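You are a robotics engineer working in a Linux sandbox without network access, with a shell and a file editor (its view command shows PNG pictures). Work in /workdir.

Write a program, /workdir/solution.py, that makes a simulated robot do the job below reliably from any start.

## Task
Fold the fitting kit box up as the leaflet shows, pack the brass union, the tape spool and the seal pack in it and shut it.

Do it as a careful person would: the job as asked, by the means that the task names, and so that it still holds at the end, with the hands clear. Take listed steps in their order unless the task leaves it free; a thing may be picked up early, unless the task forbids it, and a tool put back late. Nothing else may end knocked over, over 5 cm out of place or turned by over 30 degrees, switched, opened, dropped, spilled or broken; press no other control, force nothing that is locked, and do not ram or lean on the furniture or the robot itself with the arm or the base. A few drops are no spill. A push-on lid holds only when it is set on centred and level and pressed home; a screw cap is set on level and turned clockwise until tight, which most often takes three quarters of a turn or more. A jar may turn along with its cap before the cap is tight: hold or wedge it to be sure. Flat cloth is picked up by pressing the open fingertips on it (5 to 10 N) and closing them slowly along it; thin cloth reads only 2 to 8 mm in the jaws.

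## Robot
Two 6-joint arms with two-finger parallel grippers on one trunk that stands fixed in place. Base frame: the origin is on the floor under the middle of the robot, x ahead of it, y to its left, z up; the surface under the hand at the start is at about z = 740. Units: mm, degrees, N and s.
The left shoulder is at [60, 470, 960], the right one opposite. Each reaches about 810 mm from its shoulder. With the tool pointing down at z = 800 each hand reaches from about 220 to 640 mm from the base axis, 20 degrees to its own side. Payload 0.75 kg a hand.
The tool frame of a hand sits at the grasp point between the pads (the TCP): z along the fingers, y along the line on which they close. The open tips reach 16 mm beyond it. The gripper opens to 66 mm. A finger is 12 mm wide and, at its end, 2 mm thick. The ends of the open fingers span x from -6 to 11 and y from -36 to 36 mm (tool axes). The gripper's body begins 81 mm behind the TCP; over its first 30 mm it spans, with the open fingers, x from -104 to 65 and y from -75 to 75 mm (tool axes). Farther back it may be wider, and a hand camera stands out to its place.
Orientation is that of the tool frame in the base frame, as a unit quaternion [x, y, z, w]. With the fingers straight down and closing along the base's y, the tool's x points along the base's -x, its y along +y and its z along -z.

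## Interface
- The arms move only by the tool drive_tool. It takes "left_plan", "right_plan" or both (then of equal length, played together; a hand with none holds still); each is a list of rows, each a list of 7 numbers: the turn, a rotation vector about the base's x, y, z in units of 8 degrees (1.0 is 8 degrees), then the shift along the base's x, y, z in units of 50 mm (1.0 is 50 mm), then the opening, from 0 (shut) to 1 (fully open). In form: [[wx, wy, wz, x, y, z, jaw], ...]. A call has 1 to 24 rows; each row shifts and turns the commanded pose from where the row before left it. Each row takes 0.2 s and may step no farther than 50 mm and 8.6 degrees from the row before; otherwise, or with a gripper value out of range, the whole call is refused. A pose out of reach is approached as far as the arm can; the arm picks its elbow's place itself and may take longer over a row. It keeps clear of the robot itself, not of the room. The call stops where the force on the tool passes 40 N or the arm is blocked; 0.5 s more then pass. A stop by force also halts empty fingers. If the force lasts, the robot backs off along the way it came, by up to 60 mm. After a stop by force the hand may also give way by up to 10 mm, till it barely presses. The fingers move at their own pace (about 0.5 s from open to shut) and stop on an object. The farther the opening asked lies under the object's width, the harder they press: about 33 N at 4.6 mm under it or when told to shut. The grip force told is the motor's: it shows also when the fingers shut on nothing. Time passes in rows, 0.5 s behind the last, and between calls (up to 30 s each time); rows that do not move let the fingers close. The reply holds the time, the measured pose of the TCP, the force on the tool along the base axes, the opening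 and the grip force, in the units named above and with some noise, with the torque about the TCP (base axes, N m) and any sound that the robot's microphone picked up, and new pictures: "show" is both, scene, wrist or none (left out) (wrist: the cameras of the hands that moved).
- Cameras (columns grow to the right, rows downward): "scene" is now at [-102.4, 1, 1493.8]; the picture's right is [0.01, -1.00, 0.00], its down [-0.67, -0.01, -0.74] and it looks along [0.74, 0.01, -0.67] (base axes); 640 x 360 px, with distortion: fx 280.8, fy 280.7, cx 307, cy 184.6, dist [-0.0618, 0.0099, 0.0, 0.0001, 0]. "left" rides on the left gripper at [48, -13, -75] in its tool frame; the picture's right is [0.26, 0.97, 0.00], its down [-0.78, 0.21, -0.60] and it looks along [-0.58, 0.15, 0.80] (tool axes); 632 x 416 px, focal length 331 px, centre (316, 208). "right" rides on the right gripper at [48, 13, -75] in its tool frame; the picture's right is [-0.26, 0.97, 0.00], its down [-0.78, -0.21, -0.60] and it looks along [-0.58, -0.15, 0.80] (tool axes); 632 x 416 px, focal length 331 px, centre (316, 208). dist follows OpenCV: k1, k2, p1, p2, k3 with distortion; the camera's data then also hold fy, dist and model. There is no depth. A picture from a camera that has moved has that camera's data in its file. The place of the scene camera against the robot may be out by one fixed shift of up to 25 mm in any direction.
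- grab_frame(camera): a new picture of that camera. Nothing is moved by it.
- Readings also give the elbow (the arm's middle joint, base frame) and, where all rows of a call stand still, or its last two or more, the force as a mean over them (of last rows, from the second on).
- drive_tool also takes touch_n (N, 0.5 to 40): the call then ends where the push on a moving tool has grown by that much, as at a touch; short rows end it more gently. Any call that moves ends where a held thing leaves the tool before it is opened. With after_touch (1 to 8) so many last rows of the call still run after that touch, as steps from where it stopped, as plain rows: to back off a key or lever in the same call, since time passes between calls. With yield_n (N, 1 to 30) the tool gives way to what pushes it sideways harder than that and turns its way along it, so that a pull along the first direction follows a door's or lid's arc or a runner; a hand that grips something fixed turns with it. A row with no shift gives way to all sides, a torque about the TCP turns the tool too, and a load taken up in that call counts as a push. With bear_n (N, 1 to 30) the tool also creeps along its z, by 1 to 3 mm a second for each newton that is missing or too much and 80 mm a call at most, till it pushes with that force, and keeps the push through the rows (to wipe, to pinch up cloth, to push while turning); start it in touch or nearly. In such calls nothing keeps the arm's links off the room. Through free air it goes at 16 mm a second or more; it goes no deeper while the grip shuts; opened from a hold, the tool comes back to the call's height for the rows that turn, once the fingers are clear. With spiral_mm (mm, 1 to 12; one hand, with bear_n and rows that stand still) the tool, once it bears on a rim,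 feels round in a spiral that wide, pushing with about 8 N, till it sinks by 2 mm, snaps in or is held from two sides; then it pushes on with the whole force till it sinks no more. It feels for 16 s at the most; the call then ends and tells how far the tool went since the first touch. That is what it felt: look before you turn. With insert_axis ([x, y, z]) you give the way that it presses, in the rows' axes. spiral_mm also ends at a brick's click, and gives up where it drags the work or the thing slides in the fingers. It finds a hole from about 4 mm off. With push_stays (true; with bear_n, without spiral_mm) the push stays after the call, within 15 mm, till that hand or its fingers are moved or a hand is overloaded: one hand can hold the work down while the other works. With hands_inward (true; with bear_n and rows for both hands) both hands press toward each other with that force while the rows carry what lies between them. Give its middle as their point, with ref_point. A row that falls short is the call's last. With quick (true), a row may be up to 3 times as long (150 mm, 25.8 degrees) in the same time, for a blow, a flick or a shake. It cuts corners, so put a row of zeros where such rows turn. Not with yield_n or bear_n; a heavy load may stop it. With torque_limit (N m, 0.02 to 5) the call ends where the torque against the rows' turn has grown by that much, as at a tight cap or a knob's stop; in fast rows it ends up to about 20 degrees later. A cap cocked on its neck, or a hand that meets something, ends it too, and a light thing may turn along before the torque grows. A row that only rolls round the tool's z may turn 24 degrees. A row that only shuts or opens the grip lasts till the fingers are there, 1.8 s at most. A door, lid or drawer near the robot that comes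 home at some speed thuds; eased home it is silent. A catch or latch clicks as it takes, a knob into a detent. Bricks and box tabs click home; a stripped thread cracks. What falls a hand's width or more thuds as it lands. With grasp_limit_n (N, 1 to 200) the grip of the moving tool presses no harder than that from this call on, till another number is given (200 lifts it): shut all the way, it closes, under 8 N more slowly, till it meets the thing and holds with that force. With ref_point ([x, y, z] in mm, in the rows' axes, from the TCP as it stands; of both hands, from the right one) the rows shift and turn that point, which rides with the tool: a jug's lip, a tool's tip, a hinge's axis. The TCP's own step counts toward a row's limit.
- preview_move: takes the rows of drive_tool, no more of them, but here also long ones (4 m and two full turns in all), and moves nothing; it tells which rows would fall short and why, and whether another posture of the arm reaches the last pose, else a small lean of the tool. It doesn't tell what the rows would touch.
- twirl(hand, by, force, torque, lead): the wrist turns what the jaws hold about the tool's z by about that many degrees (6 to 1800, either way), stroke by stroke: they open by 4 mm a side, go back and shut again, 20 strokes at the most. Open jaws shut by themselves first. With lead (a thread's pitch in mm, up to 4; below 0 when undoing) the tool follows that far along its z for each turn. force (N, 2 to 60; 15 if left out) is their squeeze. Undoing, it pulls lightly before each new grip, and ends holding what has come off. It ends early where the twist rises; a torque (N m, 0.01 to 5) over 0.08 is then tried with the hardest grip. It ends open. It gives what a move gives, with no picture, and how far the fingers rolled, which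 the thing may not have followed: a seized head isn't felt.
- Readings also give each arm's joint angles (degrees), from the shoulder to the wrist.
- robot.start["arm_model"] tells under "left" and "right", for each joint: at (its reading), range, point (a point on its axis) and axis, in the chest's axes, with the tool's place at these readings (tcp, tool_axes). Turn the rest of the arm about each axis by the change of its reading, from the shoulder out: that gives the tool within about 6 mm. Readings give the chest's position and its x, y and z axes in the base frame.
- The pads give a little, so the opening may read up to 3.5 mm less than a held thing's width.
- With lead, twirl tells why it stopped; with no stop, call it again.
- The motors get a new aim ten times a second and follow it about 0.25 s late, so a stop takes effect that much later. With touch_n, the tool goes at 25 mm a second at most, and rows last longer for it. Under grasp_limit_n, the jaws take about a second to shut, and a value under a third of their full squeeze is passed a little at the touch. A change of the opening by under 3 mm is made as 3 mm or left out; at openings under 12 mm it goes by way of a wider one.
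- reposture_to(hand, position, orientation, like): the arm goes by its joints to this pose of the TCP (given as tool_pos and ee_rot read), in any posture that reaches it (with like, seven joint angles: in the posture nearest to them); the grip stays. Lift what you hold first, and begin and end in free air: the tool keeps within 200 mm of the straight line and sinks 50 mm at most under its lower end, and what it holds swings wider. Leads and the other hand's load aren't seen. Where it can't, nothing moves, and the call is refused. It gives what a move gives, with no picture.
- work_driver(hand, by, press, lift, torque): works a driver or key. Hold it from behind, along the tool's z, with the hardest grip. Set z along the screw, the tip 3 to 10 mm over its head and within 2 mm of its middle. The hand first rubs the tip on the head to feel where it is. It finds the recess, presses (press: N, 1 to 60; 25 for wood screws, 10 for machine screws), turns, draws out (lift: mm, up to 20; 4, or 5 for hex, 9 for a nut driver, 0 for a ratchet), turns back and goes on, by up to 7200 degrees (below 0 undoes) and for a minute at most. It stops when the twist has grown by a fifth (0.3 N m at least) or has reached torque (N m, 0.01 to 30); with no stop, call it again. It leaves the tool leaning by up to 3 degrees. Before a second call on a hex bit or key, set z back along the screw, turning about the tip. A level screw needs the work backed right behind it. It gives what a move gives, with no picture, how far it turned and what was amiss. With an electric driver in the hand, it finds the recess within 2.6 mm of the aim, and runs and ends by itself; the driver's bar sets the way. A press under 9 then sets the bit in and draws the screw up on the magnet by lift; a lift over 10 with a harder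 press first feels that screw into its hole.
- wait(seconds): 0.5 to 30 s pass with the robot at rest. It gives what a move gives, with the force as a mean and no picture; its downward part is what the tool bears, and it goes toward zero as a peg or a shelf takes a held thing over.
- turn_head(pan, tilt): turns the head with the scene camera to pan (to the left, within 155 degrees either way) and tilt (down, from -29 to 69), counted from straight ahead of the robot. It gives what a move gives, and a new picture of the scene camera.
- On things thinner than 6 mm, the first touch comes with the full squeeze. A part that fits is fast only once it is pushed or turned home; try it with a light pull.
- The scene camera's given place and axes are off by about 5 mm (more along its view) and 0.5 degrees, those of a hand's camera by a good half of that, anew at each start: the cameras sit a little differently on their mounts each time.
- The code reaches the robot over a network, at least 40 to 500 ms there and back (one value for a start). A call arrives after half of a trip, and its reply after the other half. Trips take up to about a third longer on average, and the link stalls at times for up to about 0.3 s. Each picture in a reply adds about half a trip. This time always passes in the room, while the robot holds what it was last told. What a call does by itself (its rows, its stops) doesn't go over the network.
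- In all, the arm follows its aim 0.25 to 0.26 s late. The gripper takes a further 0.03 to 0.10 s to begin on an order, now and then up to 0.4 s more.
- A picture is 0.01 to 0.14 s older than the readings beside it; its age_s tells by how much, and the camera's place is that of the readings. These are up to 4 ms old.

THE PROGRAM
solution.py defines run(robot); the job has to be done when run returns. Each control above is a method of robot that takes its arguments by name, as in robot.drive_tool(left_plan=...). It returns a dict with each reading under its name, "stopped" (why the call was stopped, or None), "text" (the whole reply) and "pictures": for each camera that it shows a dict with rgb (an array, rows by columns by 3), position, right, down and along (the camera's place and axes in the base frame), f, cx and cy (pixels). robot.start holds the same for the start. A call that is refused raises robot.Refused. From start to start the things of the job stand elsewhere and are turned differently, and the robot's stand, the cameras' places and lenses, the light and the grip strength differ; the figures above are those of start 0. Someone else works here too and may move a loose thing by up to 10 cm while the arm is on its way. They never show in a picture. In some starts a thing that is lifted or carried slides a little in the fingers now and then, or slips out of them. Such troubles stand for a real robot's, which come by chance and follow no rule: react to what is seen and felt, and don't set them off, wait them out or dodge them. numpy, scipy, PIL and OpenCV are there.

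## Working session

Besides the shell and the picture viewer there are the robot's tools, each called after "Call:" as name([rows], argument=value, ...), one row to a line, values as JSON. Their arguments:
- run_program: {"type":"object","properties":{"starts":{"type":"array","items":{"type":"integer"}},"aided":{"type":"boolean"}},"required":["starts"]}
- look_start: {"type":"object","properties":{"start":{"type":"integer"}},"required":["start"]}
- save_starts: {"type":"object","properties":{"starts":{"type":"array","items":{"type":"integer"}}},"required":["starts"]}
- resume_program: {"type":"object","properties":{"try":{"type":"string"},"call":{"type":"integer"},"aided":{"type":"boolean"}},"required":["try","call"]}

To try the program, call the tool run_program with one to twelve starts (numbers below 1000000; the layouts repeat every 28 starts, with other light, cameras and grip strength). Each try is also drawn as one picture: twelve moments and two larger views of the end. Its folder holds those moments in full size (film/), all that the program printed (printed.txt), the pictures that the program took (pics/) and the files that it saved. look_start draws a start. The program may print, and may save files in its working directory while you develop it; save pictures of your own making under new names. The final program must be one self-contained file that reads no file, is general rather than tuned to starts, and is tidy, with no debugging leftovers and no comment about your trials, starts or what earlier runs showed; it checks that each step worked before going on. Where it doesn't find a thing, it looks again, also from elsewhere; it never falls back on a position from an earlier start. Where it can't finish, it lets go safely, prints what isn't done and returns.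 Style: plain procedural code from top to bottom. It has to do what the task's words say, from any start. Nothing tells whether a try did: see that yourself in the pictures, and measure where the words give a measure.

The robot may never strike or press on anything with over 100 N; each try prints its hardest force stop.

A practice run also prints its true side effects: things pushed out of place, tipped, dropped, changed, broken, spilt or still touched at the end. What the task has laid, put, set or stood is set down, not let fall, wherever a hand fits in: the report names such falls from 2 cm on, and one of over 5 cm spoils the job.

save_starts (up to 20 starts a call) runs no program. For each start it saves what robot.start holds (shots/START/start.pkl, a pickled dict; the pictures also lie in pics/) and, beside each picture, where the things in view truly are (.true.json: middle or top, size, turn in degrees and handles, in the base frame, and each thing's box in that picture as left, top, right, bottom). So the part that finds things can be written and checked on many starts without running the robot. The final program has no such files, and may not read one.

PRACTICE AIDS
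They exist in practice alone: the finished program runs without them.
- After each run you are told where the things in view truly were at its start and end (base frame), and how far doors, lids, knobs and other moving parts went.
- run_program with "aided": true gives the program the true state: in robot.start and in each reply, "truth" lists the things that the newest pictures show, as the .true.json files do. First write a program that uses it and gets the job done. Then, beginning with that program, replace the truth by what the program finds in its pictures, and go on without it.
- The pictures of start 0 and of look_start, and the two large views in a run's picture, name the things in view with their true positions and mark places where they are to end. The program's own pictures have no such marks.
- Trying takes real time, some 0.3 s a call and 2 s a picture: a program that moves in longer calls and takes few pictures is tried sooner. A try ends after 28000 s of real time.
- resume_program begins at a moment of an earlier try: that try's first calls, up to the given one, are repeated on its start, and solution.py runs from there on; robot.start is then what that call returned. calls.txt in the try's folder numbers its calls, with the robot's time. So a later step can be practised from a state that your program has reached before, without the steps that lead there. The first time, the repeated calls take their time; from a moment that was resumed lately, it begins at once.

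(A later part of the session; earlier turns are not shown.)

Call:
run_program(starts=[13,2], aided=true)

```text
start 13: the program ran to its end; ended at 113 s after 47 calls; force stops 0; side effects: none; picture: runs/054_start13/film.png
truly, at the start (base frame, mm): fitting kit box middle [434.0, 18.0, 741.0], turned -168.0 degrees; brass union middle [547.0, 306.0, 752.0], turned -64.0 degrees; fitting kit box inside top [435.0, 16.0, 743.0], turned -168.0 degrees; tape spool middle [466.0, 386.0, 749.0], turned 74.0 degrees; seal pack middle [347.0, -353.0, 751.0], turned 55.0 degrees; fitting kit box right back ear middle [351.0, -109.0, 741.0], turned to 0.0 degrees (shut 90.0, open 0.0); fitting kit box right front ear middle [308.0, 101.0, 741.0], turned to -0.0 degrees (shut 90.0, open 0.0); fitting kit box right lid wing middle [383.0, -210.0, 741.0], turned to 0.0 degrees (shut 90.0, open 0.0); fitting kit box inner wall middle [401.0, 179.0, 741.0], turned to -0.0 degrees (shut 90.0, open 0.0); fitting kit box wall top middle [407.0, 151.0, 741.0], turned to -0.0 degrees (shut 90.0, open 0.0); fitting kit box right side middle [329.0, -4.0, 741.0], turned to -0.0 degrees (shut 90.0, open 0.0); fitting kit box front wall middle [412.0, 123.0, 741.0], turned to -0.0 degrees (shut 90.0, open 0.0); fitting kit box back wall middle [456.0, -87.0, 741.0], turned to -0.0 degrees (shut 90.0, open 0.0); fitting kit box lid middle [477.0, -187.0, 741.0], turned to 0.0 degrees (shut 90.0, open 0.0); fitting kit box left front ear middle [517.0, 145.0, 741.0], turned to -0.0 degrees (shut 90.0, open 0.0); fitting kit box lid flap middle [497.0, -283.0, 741.0], turned to 0.0 degrees (shut 90.0, open 0.0)
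truly, at the end (base frame, mm): fitting kit box middle [434.0, 18.0, 741.0], turned -168.0 degrees; brass union middle [547.0, 306.0, 752.0], turned -64.0 degrees; fitting kit box inside top [435.0, 16.0, 743.0], turned -168.0 degrees; tape spool middle [466.0, 386.0, 749.0], turned 74.0 degrees; seal pack middle [351.0, -453.0, 751.0], turned 55.0 degrees; fitting kit box left front ear middle [517.0, 145.0, 741.0], turned to -0.0 degrees (shut 90.0, open 0.0); fitting kit box left side middle [539.0, 39.0, 741.0], turned to -0.0 degrees (shut 90.0, open 0.0); fitting kit box left lid wing middle [572.0, -171.0, 741.0], turned to 0.0 degrees (shut 90.0, open 0.0); fitting kit box lid flap middle [497.0, -283.0, 741.0], turned to 0.0 degrees (shut 90.0, open 0.0); fitting kit box inner wall middle [401.0, 179.0, 741.0], turned to -0.0 degrees (shut 90.0, open 0.0); fitting kit box wall top middle [407.0, 151.0, 741.0], turned to -0.0 degrees (shut 90.0, open 0.0); fitting kit box front wall middle [412.0, 123.0, 741.0], turned to -0.0 degrees (shut 90.0, open 0.0); box leaflet middle [742.0, -37.0, 873.0], turned -81.0 degrees; fitting kit box lid middle [477.0, -187.0, 741.0], turned to 0.0 degrees (shut 90.0, open 0.0); fitting kit box left back ear middle [561.0, -65.0, 741.0], turned to 0.0 degrees (shut 90.0, open 0.0); fitting kit box right front ear middle [308.0, 101.0, 741.0], turned to -0.0 degrees (shut 90.0, open 0.0)
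truly, parts that move: fitting kit box right back ear turns from 90 (shut) to 0 (open) degrees: 0 at the start, 0 to 0 on the way, 0 at the end; fitting kit box right front ear turns from 90 (shut) to 0 (open) degrees: -0 at the start, -0 to -0 on the way, -0 at the end; fitting kit box right lid wing turns from 90 (shut) to 0 (open) degrees: 0 at the start, 0 to 0 on the way, 0 at the end; fitting kit box inner wall turns from 90 (shut) to 0 (open) degrees: -0 at the start, -0 to -0 on the way, -0 at the end; fitting kit box wall top turns from 90 (shut) to 0 (open) degrees: -0 at the start, -0 to -0 on the way, -0 at the end; fitting kit box right side turns from 90 (shut) to 0 (open) degrees: -0 at the start, -0 to -0 on the way, -0 at the end; fitting kit box front wall turns from 90 (shut) to 0 (open) degrees: -0 at the start, -0 to -0 on the way, -0 at the end; fitting kit box back wall turns from 90 (shut) to 0 (open) degrees: -0 at the start, -0 to -0 on the way, -0 at the end
 "solution.py", line 900, in drag_blank
    line(hand, spots[hand], FRAME['axes'].T @ leaning[hand], force=pull - 14 * Z, mm=99, deg=99)
    ~~~~^^^^^^^^^^^^^^^^^^^^^^^^^^^^^^^^^^^^^^^^^^^^^^^^^^^^^^^^^^^^^^^^^^^^^^^^^^^^^^^^^^^^^^^^
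  File "solution.py", line 229, in line
    raise RuntimeError(f'the {real_name(hand)} hand cannot reach its work')
RuntimeError: the left hand cannot reach its work

start 2: the program ran to its end; ended at 127 s after 62 calls; force stops 0; side effects: none; picture: runs/054_start2/film.png
truly, at the start (base frame, mm): fitting kit box middle [462.0, 145.0, 741.0], turned 177.0 degrees; brass union middle [397.0, 356.0, 752.0], turned 130.0 degrees; fitting kit box inside top [462.0, 143.0, 743.0], turned 177.0 degrees; tape spool middle [334.0, 432.0, 749.0], turned -8.0 degrees; seal pack middle [406.0, -334.0, 751.0], turned 31.0 degrees; fitting kit box right lid wing middle [356.0, -63.0, 741.0], turned to 0.0 degrees (shut 90.0, open 0.0); fitting kit box right back ear middle [350.0, 43.0, 741.0], turned to 0.0 degrees (shut 90.0, open 0.0); fitting kit box right front ear middle [360.0, 257.0, 741.0], turned to -0.0 degrees (shut 90.0, open 0.0); fitting kit box lid middle [453.0, -64.0, 741.0], turned to 0.0 degrees (shut 90.0, open 0.0); fitting kit box inner wall middle [470.0, 309.0, 741.0], turned to -0.0 degrees (shut 90.0, open 0.0); fitting kit box back wall middle [457.0, 38.0, 741.0], turned to -0.0 degrees (shut 90.0, open 0.0); fitting kit box wall top middle [469.0, 281.0, 741.0], turned to -0.0 degrees (shut 90.0, open 0.0); fitting kit box right side middle [355.0, 150.0, 741.0], turned to -0.0 degrees (shut 90.0, open 0.0); fitting kit box front wall middle [467.0, 252.0, 741.0], turned to -0.0 degrees (shut 90.0, open 0.0); fitting kit box lid flap middle [448.0, -162.0, 741.0], turned to 0.0 degrees (shut 90.0, open 0.0); fitting kit box left lid wing middle [549.0, -72.0, 741.0], turned to 0.0 degrees (shut 90.0, open 0.0)
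truly, at the end (base frame, mm): fitting kit box middle [462.0, 145.0, 741.0], turned 177.0 degrees; brass union middle [435.0, 409.0, 752.0], turned 130.0 degrees; fitting kit box inside top [462.0, 143.0, 743.0], turned 177.0 degrees; tape spool middle [334.0, 432.0, 749.0], turned -8.0 degrees; seal pack middle [373.0, -457.0, 751.0], turned 32.0 degrees; fitting kit box left front ear middle [574.0, 247.0, 741.0], turned to -0.0 degrees (shut 90.0, open 0.0); fitting kit box front wall middle [467.0, 252.0, 741.0], turned to -0.0 degrees (shut 90.0, open 0.0); fitting kit box wall top middle [469.0, 281.0, 741.0], turned to -0.0 degrees (shut 90.0, open 0.0); fitting kit box inner wall middle [470.0, 309.0, 741.0], turned to -0.0 degrees (shut 90.0, open 0.0); fitting kit box left side middle [569.0, 140.0, 741.0], turned to -0.0 degrees (shut 90.0, open 0.0); fitting kit box right front ear middle [360.0, 257.0, 741.0], turned to -0.0 degrees (shut 90.0, open 0.0); fitting kit box left lid wing middle [549.0, -72.0, 741.0], turned to 0.0 degrees (shut 90.0, open 0.0); fitting kit box left back ear middle [564.0, 33.0, 741.0], turned to 0.0 degrees (shut 90.0, open 0.0); fitting kit box right side middle [355.0, 150.0, 741.0], turned to -0.0 degrees (shut 90.0, open 0.0); fitting kit box back wall middle [457.0, 38.0, 741.0], turned to -0.0 degrees (shut 90.0, open 0.0); fitting kit box lid flap middle [448.0, -162.0, 741.0], turned to 0.0 degrees (shut 90.0, open 0.0)
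truly, parts that move: fitting kit box right lid wing turns from 90 (shut) to 0 (open) degrees: 0 at the start, 0 to 0 on the way, 0 at the end; fitting kit box right back ear turns from 90 (shut) to 0 (open) degrees: 0 at the start, 0 to 0 on the way, 0 at the end; fitting kit box right front ear turns from 90 (shut) to 0 (open) degrees: -0 at the start, -0 to -0 on the way, -0 at the end; fitting kit box lid turns from 90 (shut) to 0 (open) degrees: 0 at the start, 0 to 0 on the way, 0 at the end; fitting kit box inner wall turns from 90 (shut) to 0 (open) degrees: -0 at the start, -0 to -0 on the way, -0 at the end; fitting kit box back wall turns from 90 (shut) to 0 (open) degrees: -0 at the start, -0 to -0 on the way, -0 at the end; fitting kit box wall top turns from 90 (shut) to 0 (open) degrees: -0 at the start, -0 to -0 on the way, -0 at the end; fitting kit box right side turns from 90 (shut) to 0 (open) degrees: -0 at the start, -0 to -0 on the way, -0 at the end
"solution.py", line 900, in drag_blank
    line(hand, spots[hand], FRAME['axes'].T @ leaning[hand], force=pull - 14 * Z, mm=99, deg=99)
    ~~~~^^^^^^^^^^^^^^^^^^^^^^^^^^^^^^^^^^^^^^^^^^^^^^^^^^^^^^^^^^^^^^^^^^^^^^^^^^^^^^^^^^^^^^^^
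  File "solution.py", line 229, in line
    raise RuntimeError(f'the {real_name(hand)} hand cannot reach its work')
RuntimeError: the right hand cannot reach its work
```

```bash
cd /workdir; for r in $(ls -d runs/* | tail -2); do echo $r; grep -v "park:\|calibrate:\|withdraw:.*g[0-9]*$" $r/log.txt | cut -c1-170 | head -150; done
```

```text
runs/054_start13
== get_ready(<<run_path>.Spy object at 0x7f049074d2b0>,) call 0
#3 fit scene 0.99 at 421 14 192 err [-12.7 -4.1 -0. ]
fingers 1.00
#5 fit left 1.00 at 430 18 192 err [-4. 0.3 0.3]
#7 fit left 1.00 at 430 18 192 err [-4.6 0.7 0.2]
#10 fit left 1.00 at 430 19 192 err [-4.1 1.5 0.1]
#13 fit left 1.00 at 430 19 192 err [-3.9 1.4 0.1]
fingers 0.98
#16 fit right 0.99 at 432 19 192 err [-2. 1.3 0.2]
#18 fit right 0.99 at 432 19 192 err [-1.8 1.3 0.2]
#21 fit right 0.99 at 434 20 192 err [-0.4 1.7 0.3]
#24 fit right 1.00 at 434 20 192 err [-0.4 1.7 0.3]
#26 fit scene 0.99 at 434 20 192 err [-0.3 1.5 0. ]
-> None
== move_aside('tape spool',) call 26
-> True
== move_aside('seal pack',) call 27
#30 77s pick:769 r[347 -355 60] e[-2 -1 -5] g66
#32 80s pick:778 r[347 -354 32] e[-1 -2 -3] g66
#33 82s pick:781 r[347 -353 3] e[-2 -3 -4] g66
#34 85s pick:783 r[346 -352 3] e[-2 -1 -4] g41
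#35 87s pick:786 r[347 -351 21] e[-1 -1 -1] g41 seal [348 -352 770 0]
#36 90s put_down:794 r[350 -451 2] e[-2 2 -1] g41 seal [351 -453 751 0]
#37 92s put_down:797 r[350 -452 0] e[-2 1 -2] g52
#38 94s put_down:799 r[353 -452 74] e[1 1 -1] g52
#39 95s let_go:805 r[353 -453 75] e[1 0 -0] g66
-> False
== move_aside('seal pack',) call 40
-> True
== move_aside('brass union',) call 41
-> True
== drag_blank(array([433.7, 5. , 184. ]),) call 42
#44 106s hover:855 l[254 9 180] e[254 124 87] g0 r[380 -41 196] e[380 -256 103] g0
#45 fit scene 0.90 at 434 19 192 err [-0.5 1.6 0.3]
#47 113s drag_blank:891 l[-230 -172 78] e[-230 -57 75] g0 r[-182 374 132] e[-182 159 129] g0 box[-0 2 -0]
EXC drag_blank RuntimeError('the left hand cannot reach its work')
Traceback (most recent call last): File "solution.py", line 1543, in run (globals().get('main') or run0)(robot) ~~~~~~~~~~~~~~~~~~~~~~~~~~~~~~~^^^^^^^ File "solution.py",
END 47 calls {} joint errors [-0.1 -0.1 0.2 -0.4 0.1 -4.5 -0.1 -0.1 -0.3 0.6 -0.6 4.9]
runs/054_start2
== get_ready(<<run_path>.Spy object at 0x7f59827bde80>,) call 0
#3 fit scene 0.97 at 452 140 177 err [-10. -5.2 0.2]
fingers 0.93
#5 fit left 0.97 at 456 146 177 err [-6.3 1.5 0.2]
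#7 fit left 1.00 at 456 146 177 err [-6.4 1.7 0.3]
#9 fit left 0.98 at 456 147 178 err [-6.3 2.1 0.4]
fingers 0.98
#12 fit right 0.97 at 455 147 178 err [-7.3 2.5 0.6]
#14 fit right 1.00 at 455 147 177 err [-7.3 2.4 0.4]
#17 fit right 0.99 at 455 147 177 err [-6.8 2.3 0.3]
#20 fit right 1.00 at 455 147 177 err [-7.2 2.1 0.3]
#22 fit scene 0.98 at 455 147 177 err [-6.9 2.1 0.3]
-> None
== move_aside('tape spool',) call 22
-> True
== move_aside('seal pack',) call 23
#26 61s pick:769 r[397 -337 64] e[-3 -4 -1] g66 seal [385 -394 751 0]
#28 64s let_go:805 r[398 -336 64] e[-2 -3 -1] g66 seal [381 -405 751 0]
-> False
== move_aside('seal pack',) call 29
#32 72s pick:769 r[374 -405 59] e[-2 0 -6] g66
#34 75s pick:778 r[374 -405 30] e[-3 -2 -5] g66
#35 77s pick:781 r[379 -403 4] e[-1 -1 -3] g66
#36 80s pick:783 r[380 -402 4] e[0 -1 -3] g41
#37 81s pick:786 r[380 -402 23] e[0 -1 -1] g41 seal [382 -407 769 0]
#38 84s put_down:794 r[372 -452 4] e[-4 1 -0] g41 seal [373 -457 751 0]
#39 86s put_down:797 r[371 -453 0] e[-5 0 -4] g52
#40 87s put_down:799 r[378 -453 74] e[2 0 -1] g52
#41 89s let_go:805 r[380 -453 76] e[4 0 1] g66
-> False
== move_aside('seal pack',) call 42
-> True
== move_aside('brass union',) call 43
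#46 97s pick:769 l[388 358 63] e[0 1 -2] g66
#48 98s pick:778 l[390 357 32] e[-1 -1 -3] g66
#49 100s pick:781 l[390 359 4] e[-1 0 -2] g66
#50 102s pick:783 l[389 360 3] e[-2 1 -3] g37
#51 104s pick:786 l[387 360 19] e[-4 1 -4] g37 brass[397 357 768 1]
#52 107s put_down:794 l[425 412 2] e[-2 -2 -2] g38 brass[435 409 752 0]
#53 108s put_down:797 l[424 413 -0] e[-3 -1 -4] g49
#54 110s put_down:799 l[426 414 75] e[-1 0 -0] g48
#55 111s let_go:805 l[429 414 77] e[2 0 2] g66
-> False
== move_aside('brass union',) call 56
-> True
== drag_blank(array([455., 5., 184.]),) call 57
#59 120s hover:855 l[253 10 176] e[253 125 83] g0 r[383 -45 197] e[383 -260 104] g0
#60 fit scene 0.85 at 455 147 177 err [-6.9 2.2 0.3]
#62 126s drag_blank:891 l[-74 -108 93] e[-74 7 90] g0 r[-223 377 86] e[-223 162 83] g0 box[-7 2 -0]
EXC drag_blank RuntimeError('the right hand cannot reach its work')
Traceback (most recent call last): File "solution.py", line 1543, in run (globals().get('main') or run0)(robot) ~~~~~~~~~~~~~~~~~~~~~~~~~~~~~~~^^^^^^^ File "solution.py",
END 62 calls {} joint errors [ 0.5 0. 0. -2.6 1.8 -4.4 0.2 -0.3 -0.2 0.8 1.6 2.8]
```

```bash
cd /workdir && wc -l src/*.py dev/*.py && cat src/a_arm.py src/b_move.py
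```

```text
   129 src/a_arm.py
   200 src/b_move.py
   281 src/c_see.py
   121 src/d_find.py
   111 src/e_parts.py
   427 src/f_fold.py
   110 src/g_shut.py
    73 src/h_run.py
    11 dev/build.py
    60 dev/dry.py
    11 dev/e10.py
     8 dev/e11.py
    12 dev/e12.py
    11 dev/e6.py
    15 dev/e7.py
    12 dev/e8.py
     8 dev/e9.py
    42 dev/exp.py
    81 dev/fitoutline.py
    51 dev/flat.py
    29 dev/geo.py
    95 dev/hook.py
    38 dev/kin.py
    13 dev/mont.py
    73 dev/mot.py
    16 dev/off.py
    19 dev/rect.py
   193 dev/steps.py
  2250 total
"""Fold the fitting kit box, pack the three parts in it and shut it.

Lengths are in mm, angles in degrees, forces in N.  The box frame has its origin on the table
under the middle of the floor, y toward the lid and z up.  The left hand works at the front
wall and the right hand at the lid; if the blank lies the other way round, all readings and
commands are mirrored.
"""
import re

import cv2
import numpy as np
from scipy.ndimage import map_coordinates
from scipy.spatial.transform import Rotation

X, Y, Z = np.eye(3)
TABLE = 740.0
SIDE = {'left': 1, 'right': -1}
OTHER = {'left': 'right', 'right': 'left'}

LINK = {}   # the robot, its last reply and whether all is mirrored
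ARM = {}    # for each hand: readings, present aim and rows not yet sent
FRAME = {}  # the frame on the table in which moves are given
EST = {}    # estimate of the box and of the errors of arms and cameras, with its covariance


# ---------------------------------------------------------------- geometry of the arms

UPPER_ARM, ELBOW_KINK, FOREARM, HAND = np.hypot(300, 60), np.degrees(np.arctan2(60, 300)), 300.0, 199.7
JOINT_RANGE = np.array([[-173, 173], [-102, 68], [4, 176], [-173, 173], [-103, 124], [-173, 173]])
JOINT_FRICTION = np.array([.17, .68, .45, .12, .15, .28])  # lag behind the command, degrees
JOINT_SAG = np.array([0, .15, .16, .75, .3, 0])            # degrees for each N m of weight
JOINT_STIFFNESS = np.array([78, 220, 230, 52, 88, 20.0])   # N m for each radian


def cos_sin(angle):
    return np.cos(np.radians(angle)), np.sin(np.radians(angle))


def rx(angle):
    c, s = cos_sin(angle)
    return np.array([[1, 0, 0], [0, c, -s], [0, s, c]])


def ry(angle):
    c, s = cos_sin(angle)
    return np.array([[c, 0, s], [0, 1, 0], [-s, 0, c]])


def rz(angle):
    c, s = cos_sin(angle)
    return np.array([[c, -s, 0], [s, c, 0], [0, 0, 1]])


def turn_by(vector):
    return Rotation.from_rotvec(vector, degrees=True).as_matrix()


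def turn_between(start, end):
    return Rotation.from_matrix(end @ start.T).as_rotvec(degrees=True)


def wrap(angle):
    return (angle + 180) % 360 - 180


def heading(vector):
    return np.degrees(np.arctan2(vector[1], vector[0]))


def tool(azimuth, tilt, roll):
    """Tool axes with the fingers tilted from straight down toward the azimuth."""
    return rz(azimuth) @ ry(-tilt) @ np.diag([-1.0, 1, -1]) @ rz(roll)


def shoulder(hand):
    return np.array([60, 470 * SIDE[hand], 960.0])


def chain(hand, q):
    """Place and axes of the tool, and a point on each joint's axis with its direction."""
    s = SIDE[hand]
    base = rz(-s * q[0])
    upper = base @ ry(q[1])
    fore = upper @ ry(q[2])
    rolled = fore @ rz(-s * q[3])
    axes = rolled @ ry(q[4]) @ rz(-s * q[5])
    elbow = shoulder(hand) + upper @ [60, 0, 300]
    wrist = elbow + fore[:, 2] * FOREARM
    points = np.array([shoulder(hand)] * 2 + [elbow] * 2 + [wrist] * 2)
    directions = np.array([-s * Z, base[:, 1], base[:, 1], -s * fore[:, 2], rolled[:, 1], -s * axes[:, 2]])
    return wrist + axes[:, 2] * HAND, axes, points, directions


def tool_pose(hand, q):
    return chain(hand, q)[:2]


def joints_for(hand, place, axes, near=None):
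    """Joint angles for a tool pose, or None where the arm is too short."""
    s = SIDE[hand]
    wrist = place - axes[:, 2] * HAND - shoulder(hand)
    span = np.linalg.norm(wrist)
    if not 20 < span < UPPER_ARM + FOREARM - .01:
        return None
    lift = np.degrees(np.arctan2(np.hypot(*wrist[:2]), wrist[2])
                      - np.arccos((UPPER_ARM ** 2 + span ** 2 - FOREARM ** 2) / (2 * UPPER_ARM * span))) - ELBOW_KINK
    bend = 180 + ELBOW_KINK - np.degrees(np.arccos((UPPER_ARM ** 2 + FOREARM ** 2 - span ** 2) / (2 * UPPER_ARM * FOREARM)))
    rest = (rz(heading(wrist)) @ ry(lift + bend)).T @ axes
    twist, roll = -s * heading(rest[:, 2]), -s * heading([-rest[2, 0], rest[2, 1]])
    pitch = np.degrees(np.arccos(np.clip(rest[2, 2], -1, 1)))
    plain = np.array([-s * heading(wrist), lift, bend, twist, pitch, roll])
    flipped = np.r_[plain[:3], wrap(twist + 180), -pitch, wrap(roll + 180)]
    return plain if near is None else min(plain, flipped, key=lambda q: abs(q - near).sum())


def joint_torques(hand, q, point, force):
    """Torques in N m of a force at a point of the tool."""
    _, _, points, directions = chain(hand, q)
    return (np.cross(point - points, force) * directions).sum(1) / 1000


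def unloaded(hand, q):
    """The joint command under which the arm's own weight leaves it at q."""
    _, axes, points, _ = chain(hand, q)
    weight = np.zeros(6)
    for kg, centre, joints in ((.8, .32 * points[1] + .68 * points[2], 2), (.75, .45 * points[2] + .55 * points[4], 3),
                               (.85, points[4] + axes @ [-8, 0, 85], 6)):
        weight[:joints] += joint_torques(hand, q, centre, -9.81 * kg * Z)[:joints]
    return q - JOINT_SAG * weight


# ---------------------------------------------------------------- moving

PAD_END = (3.5, 0, 16)  # between the ends of the fingers, in tool axes; y counts for the full opening


def real_name(camera):
    return OTHER.get(camera, camera) if LINK['mirror'][1, 1] < 0 else camera


def read(reply):
    mirror = LINK['mirror']
    LINK['reply'] = reply
    for hand in SIDE:
        name = real_name(hand)
        coarse = np.delete(reply[name + '_joint angles'], 2)
        axes = mirror @ Rotation.from_quat(reply[name + '_ee_rot']).as_matrix() @ mirror
        q = joints_for(hand, mirror @ reply[name + '_tool_pos'], axes, coarse)
        ARM[hand].update(read=coarse if q is None else q, width=reply[name + '_grip_width'])


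def aim_at_present(hand):
    arm = ARM[hand]
    arm.update(aim=arm['read'], sent=tool_pose(hand, unloaded(hand, arm['read'])), force=np.zeros(3),
               slack=np.zeros(6), rows=[])


def connect(robot, reply, mirrored):
    LINK.update(robot=robot, mirror=np.diag([1.0, -1 if mirrored else 1, 1]))
    for hand in SIDE:
        ARM[hand] = dict(jaw=1.0, grip=1.0, tip=np.array(PAD_END, float))
    read(reply)
    for hand in SIDE:
        aim_at_present(hand)
    work_at(0, 0, 0)


def work_at(x, y, yaw):
    FRAME.update(origin=np.array([x, y, TABLE]), axes=rz(yaw))


def true_pose(hand, q, state):
    """Where the tool is at these readings, given the errors of the arm's joints and stand."""
    place, axes = tool_pose(hand, q + state[JOINTS[hand]])
    shift, lean = state[STAND[hand]][:3], turn_by(state[STAND[hand]][3:])
    return shoulder(hand) + shift + lean @ (place - shoulder(hand)), lean @ axes


def tip_pose(hand, which='read'):
    """Place of the hand's working tip and its tool axes in the frame, as read or as aimed."""
    arm = ARM[hand]
    place, axes = true_pose(hand, arm[which], EST['state'])
    place = place + axes @ (arm['tip'] * [1, arm['jaw'], 1])
    return FRAME['axes'].T @ (place - FRAME['origin']), FRAME['axes'].T @ axes


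def tip_at(hand, which='read'):
    return tip_pose(hand, which)[0]


def solve(hand, place, axes, tip=PAD_END, near=None):
    """Joint readings that put the tip at a pose in the frame, or None."""
    state = EST['state']
    shift, lean = state[STAND[hand]][:3], turn_by(state[STAND[hand]][3:])
    place = FRAME['origin'] + FRAME['axes'] @ (place - axes @ tip) - shift - shoulder(hand)
    q = joints_for(hand, shoulder(hand) + lean.T @ place, lean.T @ FRAME['axes'] @ axes, near)
    if q is None:
        return None
    q = q - state[JOINTS[hand]]
    return q if (q > JOINT_RANGE[:, 0]).all() and (q < JOINT_RANGE[:, 1]).all() else None


def add_row(hand, q, jaw, force, grip=None):
    """Queue the command under which the soft arm comes to q and pushes with the force."""
    arm = ARM[hand]
    arm['slack'] = np.clip(arm['slack'] + 4 * (q - arm['aim']), -JOINT_FRICTION, JOINT_FRICTION)
    place, axes = tool_pose(hand, q)
    load = joint_torques(hand, q, place + axes @ (arm['tip'] * [1, jaw, 1]), force)
    arm.update(aim=q, jaw=jaw, force=force)
    arm['rows'].append((*tool_pose(hand, unloaded(hand, q) + arm['slack'] + np.degrees(load / JOINT_STIFFNESS)),
                        jaw if grip is None else grip))


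def line(hand, place=None, axes=None, jaw=None, force=None, tip=None, mm=30, deg=6, rows=1, grip=None):
    """Queue a straight move of the tip, at most mm and deg a row; what is left out stays."""
    arm = ARM[hand]
    if tip is not None:
        arm['tip'] = np.array(tip, float)
    (place0, axes0), jaw0, force0 = tip_pose(hand, 'aim'), arm['jaw'], arm['force']
    shift = np.zeros(3) if place is None else place - place0
    turn = np.zeros(3) if axes is None else turn_between(axes0, axes)
    jaw = jaw0 if jaw is None else jaw
    force = force0 if force is None else FRAME['axes'] @ force
    count = int(np.ceil(max(np.linalg.norm(shift) / mm, np.linalg.norm(turn) / deg, rows)))
    for t in np.arange(1, count + 1) / count:
        opening = jaw0 + (jaw - jaw0) * t
        q = solve(hand, place0 + shift * t, turn_by(turn * t) @ axes0, arm['tip'] * [1, opening, 1], arm['aim'])
        if q is None or abs(q - arm['aim']).max() > 60:
            raise RuntimeError(f'the {real_name(hand)} hand cannot reach its work')
        add_row(hand, q, opening, force0 + (force - force0) * t, grip)


def swing(hand, place, axes, jaw, tip=PAD_END):
    """Queue a move through free air, joint by joint."""
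    arm = ARM[hand]
    arm['tip'] = np.array(tip, float)
    start, end = arm['aim'], solve(hand, np.array(place, float), axes, arm['tip'] * [1, jaw, 1])
    if end is None:
        raise RuntimeError(f'the {real_name(hand)} hand cannot reach its work')
    poses = [tool_pose(hand, q) for q in np.linspace(start, end, 11)]
    count = 1 + int(max(max(np.linalg.norm(b[0] - a[0]) / 4, np.linalg.norm(turn_between(a[1], b[1])) / .8)
                        for a, b in zip(poses, poses[1:])))
    for q in np.linspace(start, end, count + 1)[1:]:
        add_row(hand, q, jaw, np.zeros(3))


def next_plans(aims, first):
    """The plans of one call from the first aim on, and the number of the aim behind each row."""
    mirror = LINK['mirror']
    plans, numbers = {hand: [] for hand in aims}, []
    for number in range(first, max(map(len, aims.values()))):
        steps = {hand: (turn_between(ARM[hand]['sent'][1], aim[number][1]), aim[number][0] - ARM[hand]['sent'][0])
                 for hand, aim in aims.items()}
        parts = 1 + int(max(max(np.linalg.norm(turn) / 8.5, np.linalg.norm(shift) / 49.5) for turn, shift in steps.values()))
        if numbers and len(numbers) + parts > 24:
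            break
        for hand, (turn, shift) in steps.items():
            row = np.r_[mirror[1, 1] * mirror @ turn / 8 / parts, mirror @ shift / 50 / parts, aims[hand][number][2]]
            plans[hand] += [row.tolist()] * parts
            ARM[hand].update(sent=aims[hand][number][:2], grip=aims[hand][number][2])
        numbers += [number] * parts
    return {real_name(hand) + '_plan': plan for hand, plan in plans.items()}, numbers


def go(settle=0, **options):
    """Play the queued rows of both hands together.  Returns the text of the replies."""
    count = max(len(arm['rows']) for arm in ARM.values()) + settle
    moving = [hand for hand in SIDE if ARM[hand]['rows']]
    aims = {}
    for hand, arm in ARM.items():
        rows = arm['rows'] or [(*arm['sent'], arm['grip'])]
        aims[hand], arm['rows'] = rows + rows[-1:] * (count - len(rows)), []
    done, text = 0, ''
    while done < count:
        plans, numbers = next_plans({hand: aims[hand] for hand in moving}, done)
        read(LINK['robot'].drive_tool(**plans, **options))
        done, stop = numbers[-1] + 1, LINK['reply']['stopped']
        text += LINK['reply']['text']
        if stop and 'left the tool' in stop:
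            # Card that slips on in the jaws ends the call and lets both hands go slack: take up the rows again.
            row = re.search(r'row (\d+)', stop)
            done = min(numbers[min(int(row[1]), len(numbers)) - 1] + 1 if row else done, count - 1)
            moving = list(SIDE)
            for hand, arm in ARM.items():
                arm['sent'] = tool_pose(hand, unloaded(hand, arm['read']))
        elif stop:
            for hand in SIDE:
                aim_at_present(hand)
            raise RuntimeError(stop)
    return text


def wait(seconds):
    read(LINK['robot'].wait(seconds=seconds))


def rise(hand, height):
    line(hand, force=0 * Z, rows=2)
    place = tip_at(hand, 'aim')
    line(hand, np.r_[place[:2], max(place[2], height)], mm=25)


def from_base(x, y, height):
    return FRAME['axes'].T @ ([x, y, TABLE + height] - FRAME['origin'])


def withdraw(*hands, height=120):
    """Lift hands off their work and take them to its sides."""
    for hand in hands:
        rise(hand, height)
    go()
    for hand in hands:
        (place, axes), goal = tip_pose(hand, 'aim'), from_base(370, 280 * SIDE[hand], max(height, 160))
        foot = from_base(*shoulder(hand))
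        swing(hand, goal, rz(heading(goal - foot) - heading(place - foot)) @ axes, 1)
    go()


def park(*hands):
    """Take hands out of the scene camera's view."""
    for hand in hands:
        rise(hand, 160)
        swing(hand, from_base(300, 500 * SIDE[hand], 260), FRAME['axes'].T @ tool(0, 0, 0), 1)
    go()


def lowest_tip(axes, toward=0 * Z):
    """The lowest corner of the shut fingertips, or of the open finger that lies toward a direction."""
    return 8.5 if axes[2, 0] < 0 else -1.5, 33 * np.sign(axes[:, 1] @ toward), 16
```

```bash
cd /workdir && cat src/c_see.py
```

```text
# ---------------------------------------------------------------- the box as panels on hinges

def whole(half):
    return half + [(-x, y) for x, y in half[::-1]]


def make_panels():
    """For each panel: its parent, a point on its hinge, the way it lies from there, its outline when flat."""
    panels = {
        'floor': (None, None, None, whole([(81.5, -81.5), (81.5, 81.5)])),
        'front': ('floor', (0, -81.5), -Y, whole([(83, -132.5), (83, -81.5)])),
        'top': ('front', (0, -132.5), -Y, whole([(78.7, -139.3), (79, -132.5)])),
        'inner': ('top', (0, -139.3), -Y, whole([(27.3, -188.4), (29.3, -191.4), (60.4, -191.4), (62.4, -188.4),
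                                                 (75.8, -188.4), (78.7, -139.3)])),
        'back': ('floor', (0, 81.5), Y, whole([(81.6, 81.5), (81.6, 132.5)])),
        'lid': ('back', (0, 132.5), Y, whole([(77.8, 132.5), (77.8, 285.5)])),
        'flap': ('lid', (0, 285.5), Y, whole([(72.4, 285.5), (60.6, 329)]))}
    for m in (1, -1):
        panels['side', m] = ('floor', (m * 81.5, 0), m * X,
                             [(m * x, y) for x, y in ((81.5, -78.8), (132.5, -78.8), (132.5, 78.8), (81.5, 78.8))])
        panels['wing', m] = ('lid', (m * 77, 0), m * X,
                             [(m * x, y) for x, y in ((77, 139), (87.3, 141.2), (99.4, 151.3), (110.6, 167.6),
                                                      (120.1, 186.3), (120.1, 262.7), (77, 279.8))])
        for e, end in ((-1, 138.1), (1, 136.6)):
            panels['ear', m, e] = (('side', m), (0, e * 78.1), e * Y,
                                   [(m * x, e * y) for x, y in ((85, 78.1), (130.7, 78.1), (130.7, end - 20.2),
                                                                (120.6, end), (85, end))])
    return panels


def make_rim():
    """Points along the edges of the panels: panel's number, place, outward direction."""
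    rim = []
    for number, (_, _, _, outline) in enumerate(PANELS.values()):
        corners = np.c_[outline, np.full(len(outline), 1.5)]
        sense = np.sign(cv2.contourArea(np.float32(outline), True))
        for a, b in zip(corners, np.roll(corners, -1, 0)):
            length = np.linalg.norm(b - a)
            rim += [(number, a + (b - a) * t, sense * np.cross(b - a, Z) / length)
                    for t in np.linspace(0, 1, int(length / 6) + 2)[1:-1]]
    return [np.array(column) for column in zip(*rim)]


PANELS = make_panels()
RIM_PANEL, RIM_POINT, RIM_OUT = make_rim()

# The state holds the box's x, y and yaw, its hinge angles, and the errors of joints, stands and cameras.
POSE = slice(0, 3)
HINGE = {name: 2 + number for number, name in enumerate(PANELS) if number}
JOINTS = {'left': slice(17, 23), 'right': slice(23, 29)}
STAND = {'left': slice(29, 35), 'right': slice(35, 41)}  # shift and turn, as for the cameras' mounts
MOUNT = {'left': slice(41, 47), 'right': slice(47, 53), 'scene': slice(53, 59)}
JITTER = slice(59, 66)  # errors of a single picture: shift, turn, and how far its blur widens the card


def start_estimate():
    spread = np.r_[50, 50, 20, [.3] * 14, [.5, .5, .5, 1.8, 1.8, 4] * 2, [5, 3, 1, .3, .3, .1] * 2,
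                   [3, 3, 3, .4, .4, .4] * 2, 12, 12, 12, .5, .5, .5, [1] * 7]
    EST.update(state=np.zeros(len(spread)), cover=np.diag(spread ** 2))


def assume(where, value, spread):
    """Start afresh for some entries of the state."""
    index = np.atleast_1d(np.arange(len(EST['state']))[where])
    EST['state'][index] = value
    EST['cover'][index] = 0
    EST['cover'][:, index] = 0
    EST['cover'][index, index] = np.square(spread)


def angle(name):
    return EST['state'][HINGE[name]]


def panel_frames(state):
    """Turns and shifts that take each panel from the flat blank to where it is."""
    frames = {'floor': (rz(state[2]), np.array([state[0], state[1], TABLE]))}
    for name, index in HINGE.items():
        parent, point, out, _ = PANELS[name]
        turn = rx(out[1] * state[index]) if out[1] else ry(-out[0] * state[index])
        axes, origin = frames[parent]
        point = np.array([*point, 1.5])
        frames[name] = (axes @ turn, origin + axes @ (point - turn @ point))
    return [np.array(column) for column in zip(*frames.values())]


# ---------------------------------------------------------------- pictures

def make_grid(x, y, half_x, half_y, mm):
    """Points on the table round x and y; rows run along x."""
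    return np.dstack(np.meshgrid(x + np.arange(-half_x, half_x + .1, mm), y + np.arange(-half_y, half_y + .1, mm),
                                 TABLE, indexing='ij'))


GRID_MM = 3
GRID = make_grid(460, 0, 339, 660, GRID_MM)
# An open finger in tool axes: a hull round it, and its straight edges (from, to, outward, number of points).
FINGER = np.array([(x, y, 19) for x in (-5, 12) for y in (30, 38)] + [(x, y, -52) for x in (-28, 30) for y in (33, 66)])
FINGER_EDGES = (((-1.45, 33, 16), (-14.74, 36.36, -24), -X, 12), ((-1.45, 33, 16), (8.56, 33, 16), Z, 5),
                ((8.56, 34.29, 16), (16.84, 50.77, -24), X + Y, 12))


def given_camera(picture):
    mirror = LINK['mirror']
    return mirror @ picture['position'], mirror @ np.array([picture['right'], picture['down'], picture['along']]).T


def note_mounts(start):
    """Where the hand cameras sit on their tools."""
    mirror = LINK['mirror']
    for hand in SIDE:
        name = real_name(hand)
        axes = mirror @ Rotation.from_quat(start[name + '_ee_rot']).as_matrix() @ mirror
        eye, view = given_camera(start['pictures'][name])
        ARM[hand]['mount'] = (axes.T @ (eye - mirror @ start[name + '_tool_pos']), axes.T @ view)


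def camera_pose(shot, state):
    camera, jitter = shot['camera'], state[JITTER]
    fault = state[MOUNT[camera]]
    eye, view = shot['eye'] + fault[:3], shot['view'] @ turn_by(fault[3:])
    if camera in SIDE:
        place, axes = true_pose(camera, shot['joints'], state)
        eye, view = place + axes @ eye, axes @ view
    return eye + jitter[:3], turn_by(jitter[3:6]) @ view


def project(shot, eye, view, points):
    seen = (points - eye) @ view
    flat = np.clip(seen[..., :2] / np.maximum(seen[..., 2:], 5), -2, 2)
    square = (flat ** 2).sum(-1, keepdims=True)
    return flat * (1 + shot['dist'][0] * square + shot['dist'][1] * square ** 2) * shot['f'] + shot['centre']


def sample(image, pixels, outside=0):
    return map_coordinates(image, [pixels[..., 1], pixels[..., 0]], order=1, cval=outside)


def top_view(shot, image, grid=GRID):
    """An image of the shot laid out on the grid."""
    pixels = project(shot, *camera_pose(shot, EST['state']), grid).astype(np.float32)
    return cv2.remap(image, pixels[..., 0], pixels[..., 1], cv2.INTER_LINEAR)


def develop(camera, picture):
    """A picture with its camera, its colours as shares of the table's, and where it shows card."""
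    eye, view = given_camera(picture)
    shot = dict(camera=camera, eye=eye, view=view, f=picture['f'], dist=picture.get('dist', (0, 0)),
                centre=np.array([picture['cx'], picture['cy']]) - .5)
    rgb = cv2.GaussianBlur(picture['rgb'].astype(np.float32), (0, 0), .7)
    clear = np.ones(rgb.shape[:2], np.float32)
    if camera in SIDE:
        shot['eye'], shot['view'] = ARM[camera]['mount']
        axes = view @ shot['view'].T
        shot['joints'] = joints_for(camera, eye - axes @ shot['eye'], axes, ARM[camera]['read'])
        for side in (1, -1):
            corners = project(shot, shot['eye'], shot['view'], FINGER * [1, side, 1])
            cv2.fillConvexPoly(clear, cv2.convexHull(corners.astype(np.int32)), 0)
    colours = top_view(shot, rgb * clear[..., None])[(GRID[..., 0] > 310) & (GRID[..., 0] < 700)]
    colours = colours[(colours.min(1) > 50) & (colours[:, 0] < 1.17 * colours[:, 2])]
    shot['rgb'] = rgb = rgb / (np.median(colours, 0) if len(colours) > 100 else 128)
    warm, light = rgb[..., 0] - rgb[..., 2], rgb.mean(2)
    card = np.where(warm > np.maximum(.17 * light, .12), 1, np.where(light < .5, 0, -1))
    area = (shot['f'] / np.linalg.norm(eye - [*EST['state'][:2], TABLE])) ** 2  # pixels for each square mm at the box
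    shot.update(warm=warm, light=light, clear=clear, card=clear * np.float32(card), area=area)
    return shot


def shoot(camera):
    name = real_name(camera)
    return develop(camera, LINK['robot'].grab_frame(camera=name)['pictures'][name])


def draw_box(shot, state):
    """The pixels that the box covers."""
    eye, view = camera_pose(shot, state)
    mask = np.zeros(shot['card'].shape, np.float32)
    for (_, _, _, outline), axes, origin in zip(PANELS.values(), *panel_frames(state)):
        corners = np.array([(x, y, z) for x, y in outline for z in (0, 3)]) @ axes.T + origin
        hull = cv2.convexHull((16 * project(shot, eye, view, corners)).astype(np.int32))
        cv2.fillConvexPoly(mask, hull, 1, shift=4)
    return mask


def edge_normals(pixels, along, out):
    normals = (along - pixels)[:, ::-1] * [1, -1]
    return normals * (np.sign(((out - pixels) * normals).sum(1)) / (np.linalg.norm(normals, axis=1) + 1e-9))[:, None]


def rim_pixels(shot, state, panel, points):
    turns, shifts = panel_frames(state)
    return project(shot, *camera_pose(shot, state), np.einsum('nij,nj->ni', turns[panel], points) + shifts[panel])


def card_edges(shot, state):
    """The box's outline in the shot: its pixels for any state, their normals, and how well an edge there shows."""
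    turns, shifts = panel_frames(state)
    turns, shifts = turns[RIM_PANEL], shifts[RIM_PANEL]
    to_eye = camera_pose(shot, state)[0] - shifts - np.einsum('nij,nj->ni', turns, RIM_POINT)
    distance = np.linalg.norm(to_eye, axis=1)
    facing = (to_eye * turns[:, :, 2]).sum(1) / distance
    points = RIM_POINT + 1.5 * np.sign(facing)[:, None] * Z
    pixels, along, out = (rim_pixels(shot, state, RIM_PANEL, points + d) for d in (0, np.cross(RIM_OUT, Z), RIM_OUT))
    normals = edge_normals(pixels, along, out)
    thickness = 3 * shot['f'] / distance[:, None] + 1.5
    chosen = ((abs(facing) > .15) & (sample(draw_box(shot, state), pixels + normals * thickness, 1) < .1)
              & (sample(shot['clear'], pixels) > .9))

    def contrast(profile, half):
        inside, beyond = profile('card', -half - 1), profile('card', half + thickness[chosen])
        drop = profile('warm', -half) - profile('warm', half)
        return drop * (inside > .5) * (beyond < -.5), (inside != 0) & (beyond != 0)

    return lambda guess: rim_pixels(shot, guess, RIM_PANEL[chosen], points[chosen]), normals[chosen], contrast


def finger_edges(shot, state):
    """The same for the open fingers in their own camera's shot."""
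    points, along, out = (np.array([np.multiply(v, [1, side, 1]) for side in (1, -1) for v in column]) for column in zip(
        *[(point, np.subtract(end, start), outward) for start, end, outward, count in FINGER_EDGES
          for point in np.linspace(start, end, count + 2)[1:-1]]))

    def pixels(guess, shift=0):
        fault = guess[MOUNT[shot['camera']]]
        return project(shot, shot['eye'] + fault[:3], shot['view'] @ turn_by(fault[3:]), points + shift)

    def contrast(profile, half):
        inside = profile('light', -half - 1)
        return (profile('light', half) - profile('light', -half)) * (inside > 0) * (inside < .7), inside > 0

    return pixels, edge_normals(pixels(state), pixels(state, along / 20), pixels(state, out)), contrast


def fit(shot, edges=card_edges):
    """Fit the estimate to edges in the shot.  Returns the share of them that agrees; a poor fit is not kept."""
    assume(JITTER, 0, [.5] * 3 + [.1 if shot['camera'] in SIDE else .03] * 3 + [.4])
    prior, cover = EST['state'], EST['cover']
    state, knowledge, steps = prior.copy(), np.linalg.inv(cover), np.linspace(-1, 1, 41)
    for narrowing in (1, .8, .55, .35, .2, .1, .05, 0, 0):
        pixels, normals, contrast = edges(shot, state)
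        if len(normals) < 30:
            return 0
        expected = pixels(state)
        slopes = np.array([((pixels(state + step) - expected) * normals).sum(1) + step[-1]
                           for step in .01 * np.eye(len(state))]).T / .01
        reach = np.clip(2.5 * narrowing * np.sqrt(((slopes @ cover) * slopes).sum(1)), 2.5, 60)
        offsets = reach[:, None] * steps

        def profile(image, shift):
            return sample(shot[image], expected[:, None] + normals[:, None] * (offsets + state[-1] + shift)[..., None])

        strength, in_view = contrast(profile, np.maximum(reach / 20, .8)[:, None])
        strength = strength * (1 - .4 * steps ** 2)
        miss, found = offsets[np.arange(len(offsets)), strength.argmax(1)], strength.max(1) > .07
        tolerance, change = np.maximum(reach / 4, .6), np.zeros(len(state))
        for _ in range(4):
            weight = .3 * found / (tolerance ** 2 + (miss - slopes @ change) ** 2)
            gained = knowledge + slopes.T @ (slopes * weight[:, None])
            change = np.linalg.solve(gained, slopes.T @ (weight * miss) + knowledge @ (prior - state))
        state = state + change
    in_view = in_view[:, len(steps) // 2]
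    share = (found & (abs(miss) < 1.2) & in_view).sum() / max(in_view.sum(), 30)
    if share > .5:
        state[JITTER] = 0
        EST.update(state=state, cover=np.linalg.inv(gained))
    return share


def search_box(shot, yaws):
    """Find the box anywhere on the table, as it is folded now, by matching its shape."""
    evidence, best = top_view(shot, shot['card']), (-np.inf,)
    for yaw in yaws:
        state = np.r_[420, 0, yaw, EST['state'][3:]]
        shape = top_view(shot, draw_box(shot, state))
        left, top, width, height = cv2.boundingRect(np.uint8(shape > .5))
        scores = cv2.matchTemplate(np.pad(evidence, 50), shape[top:top + height, left:left + width], cv2.TM_CCORR)
        _, score, _, (column, row) = cv2.minMaxLoc(scores)
        best = max(best, (score, 420 + GRID_MM * (row - 50 - top), GRID_MM * (column - 50 - left), yaw))
    assume(POSE, best[1:], [12, 12, 3])
```

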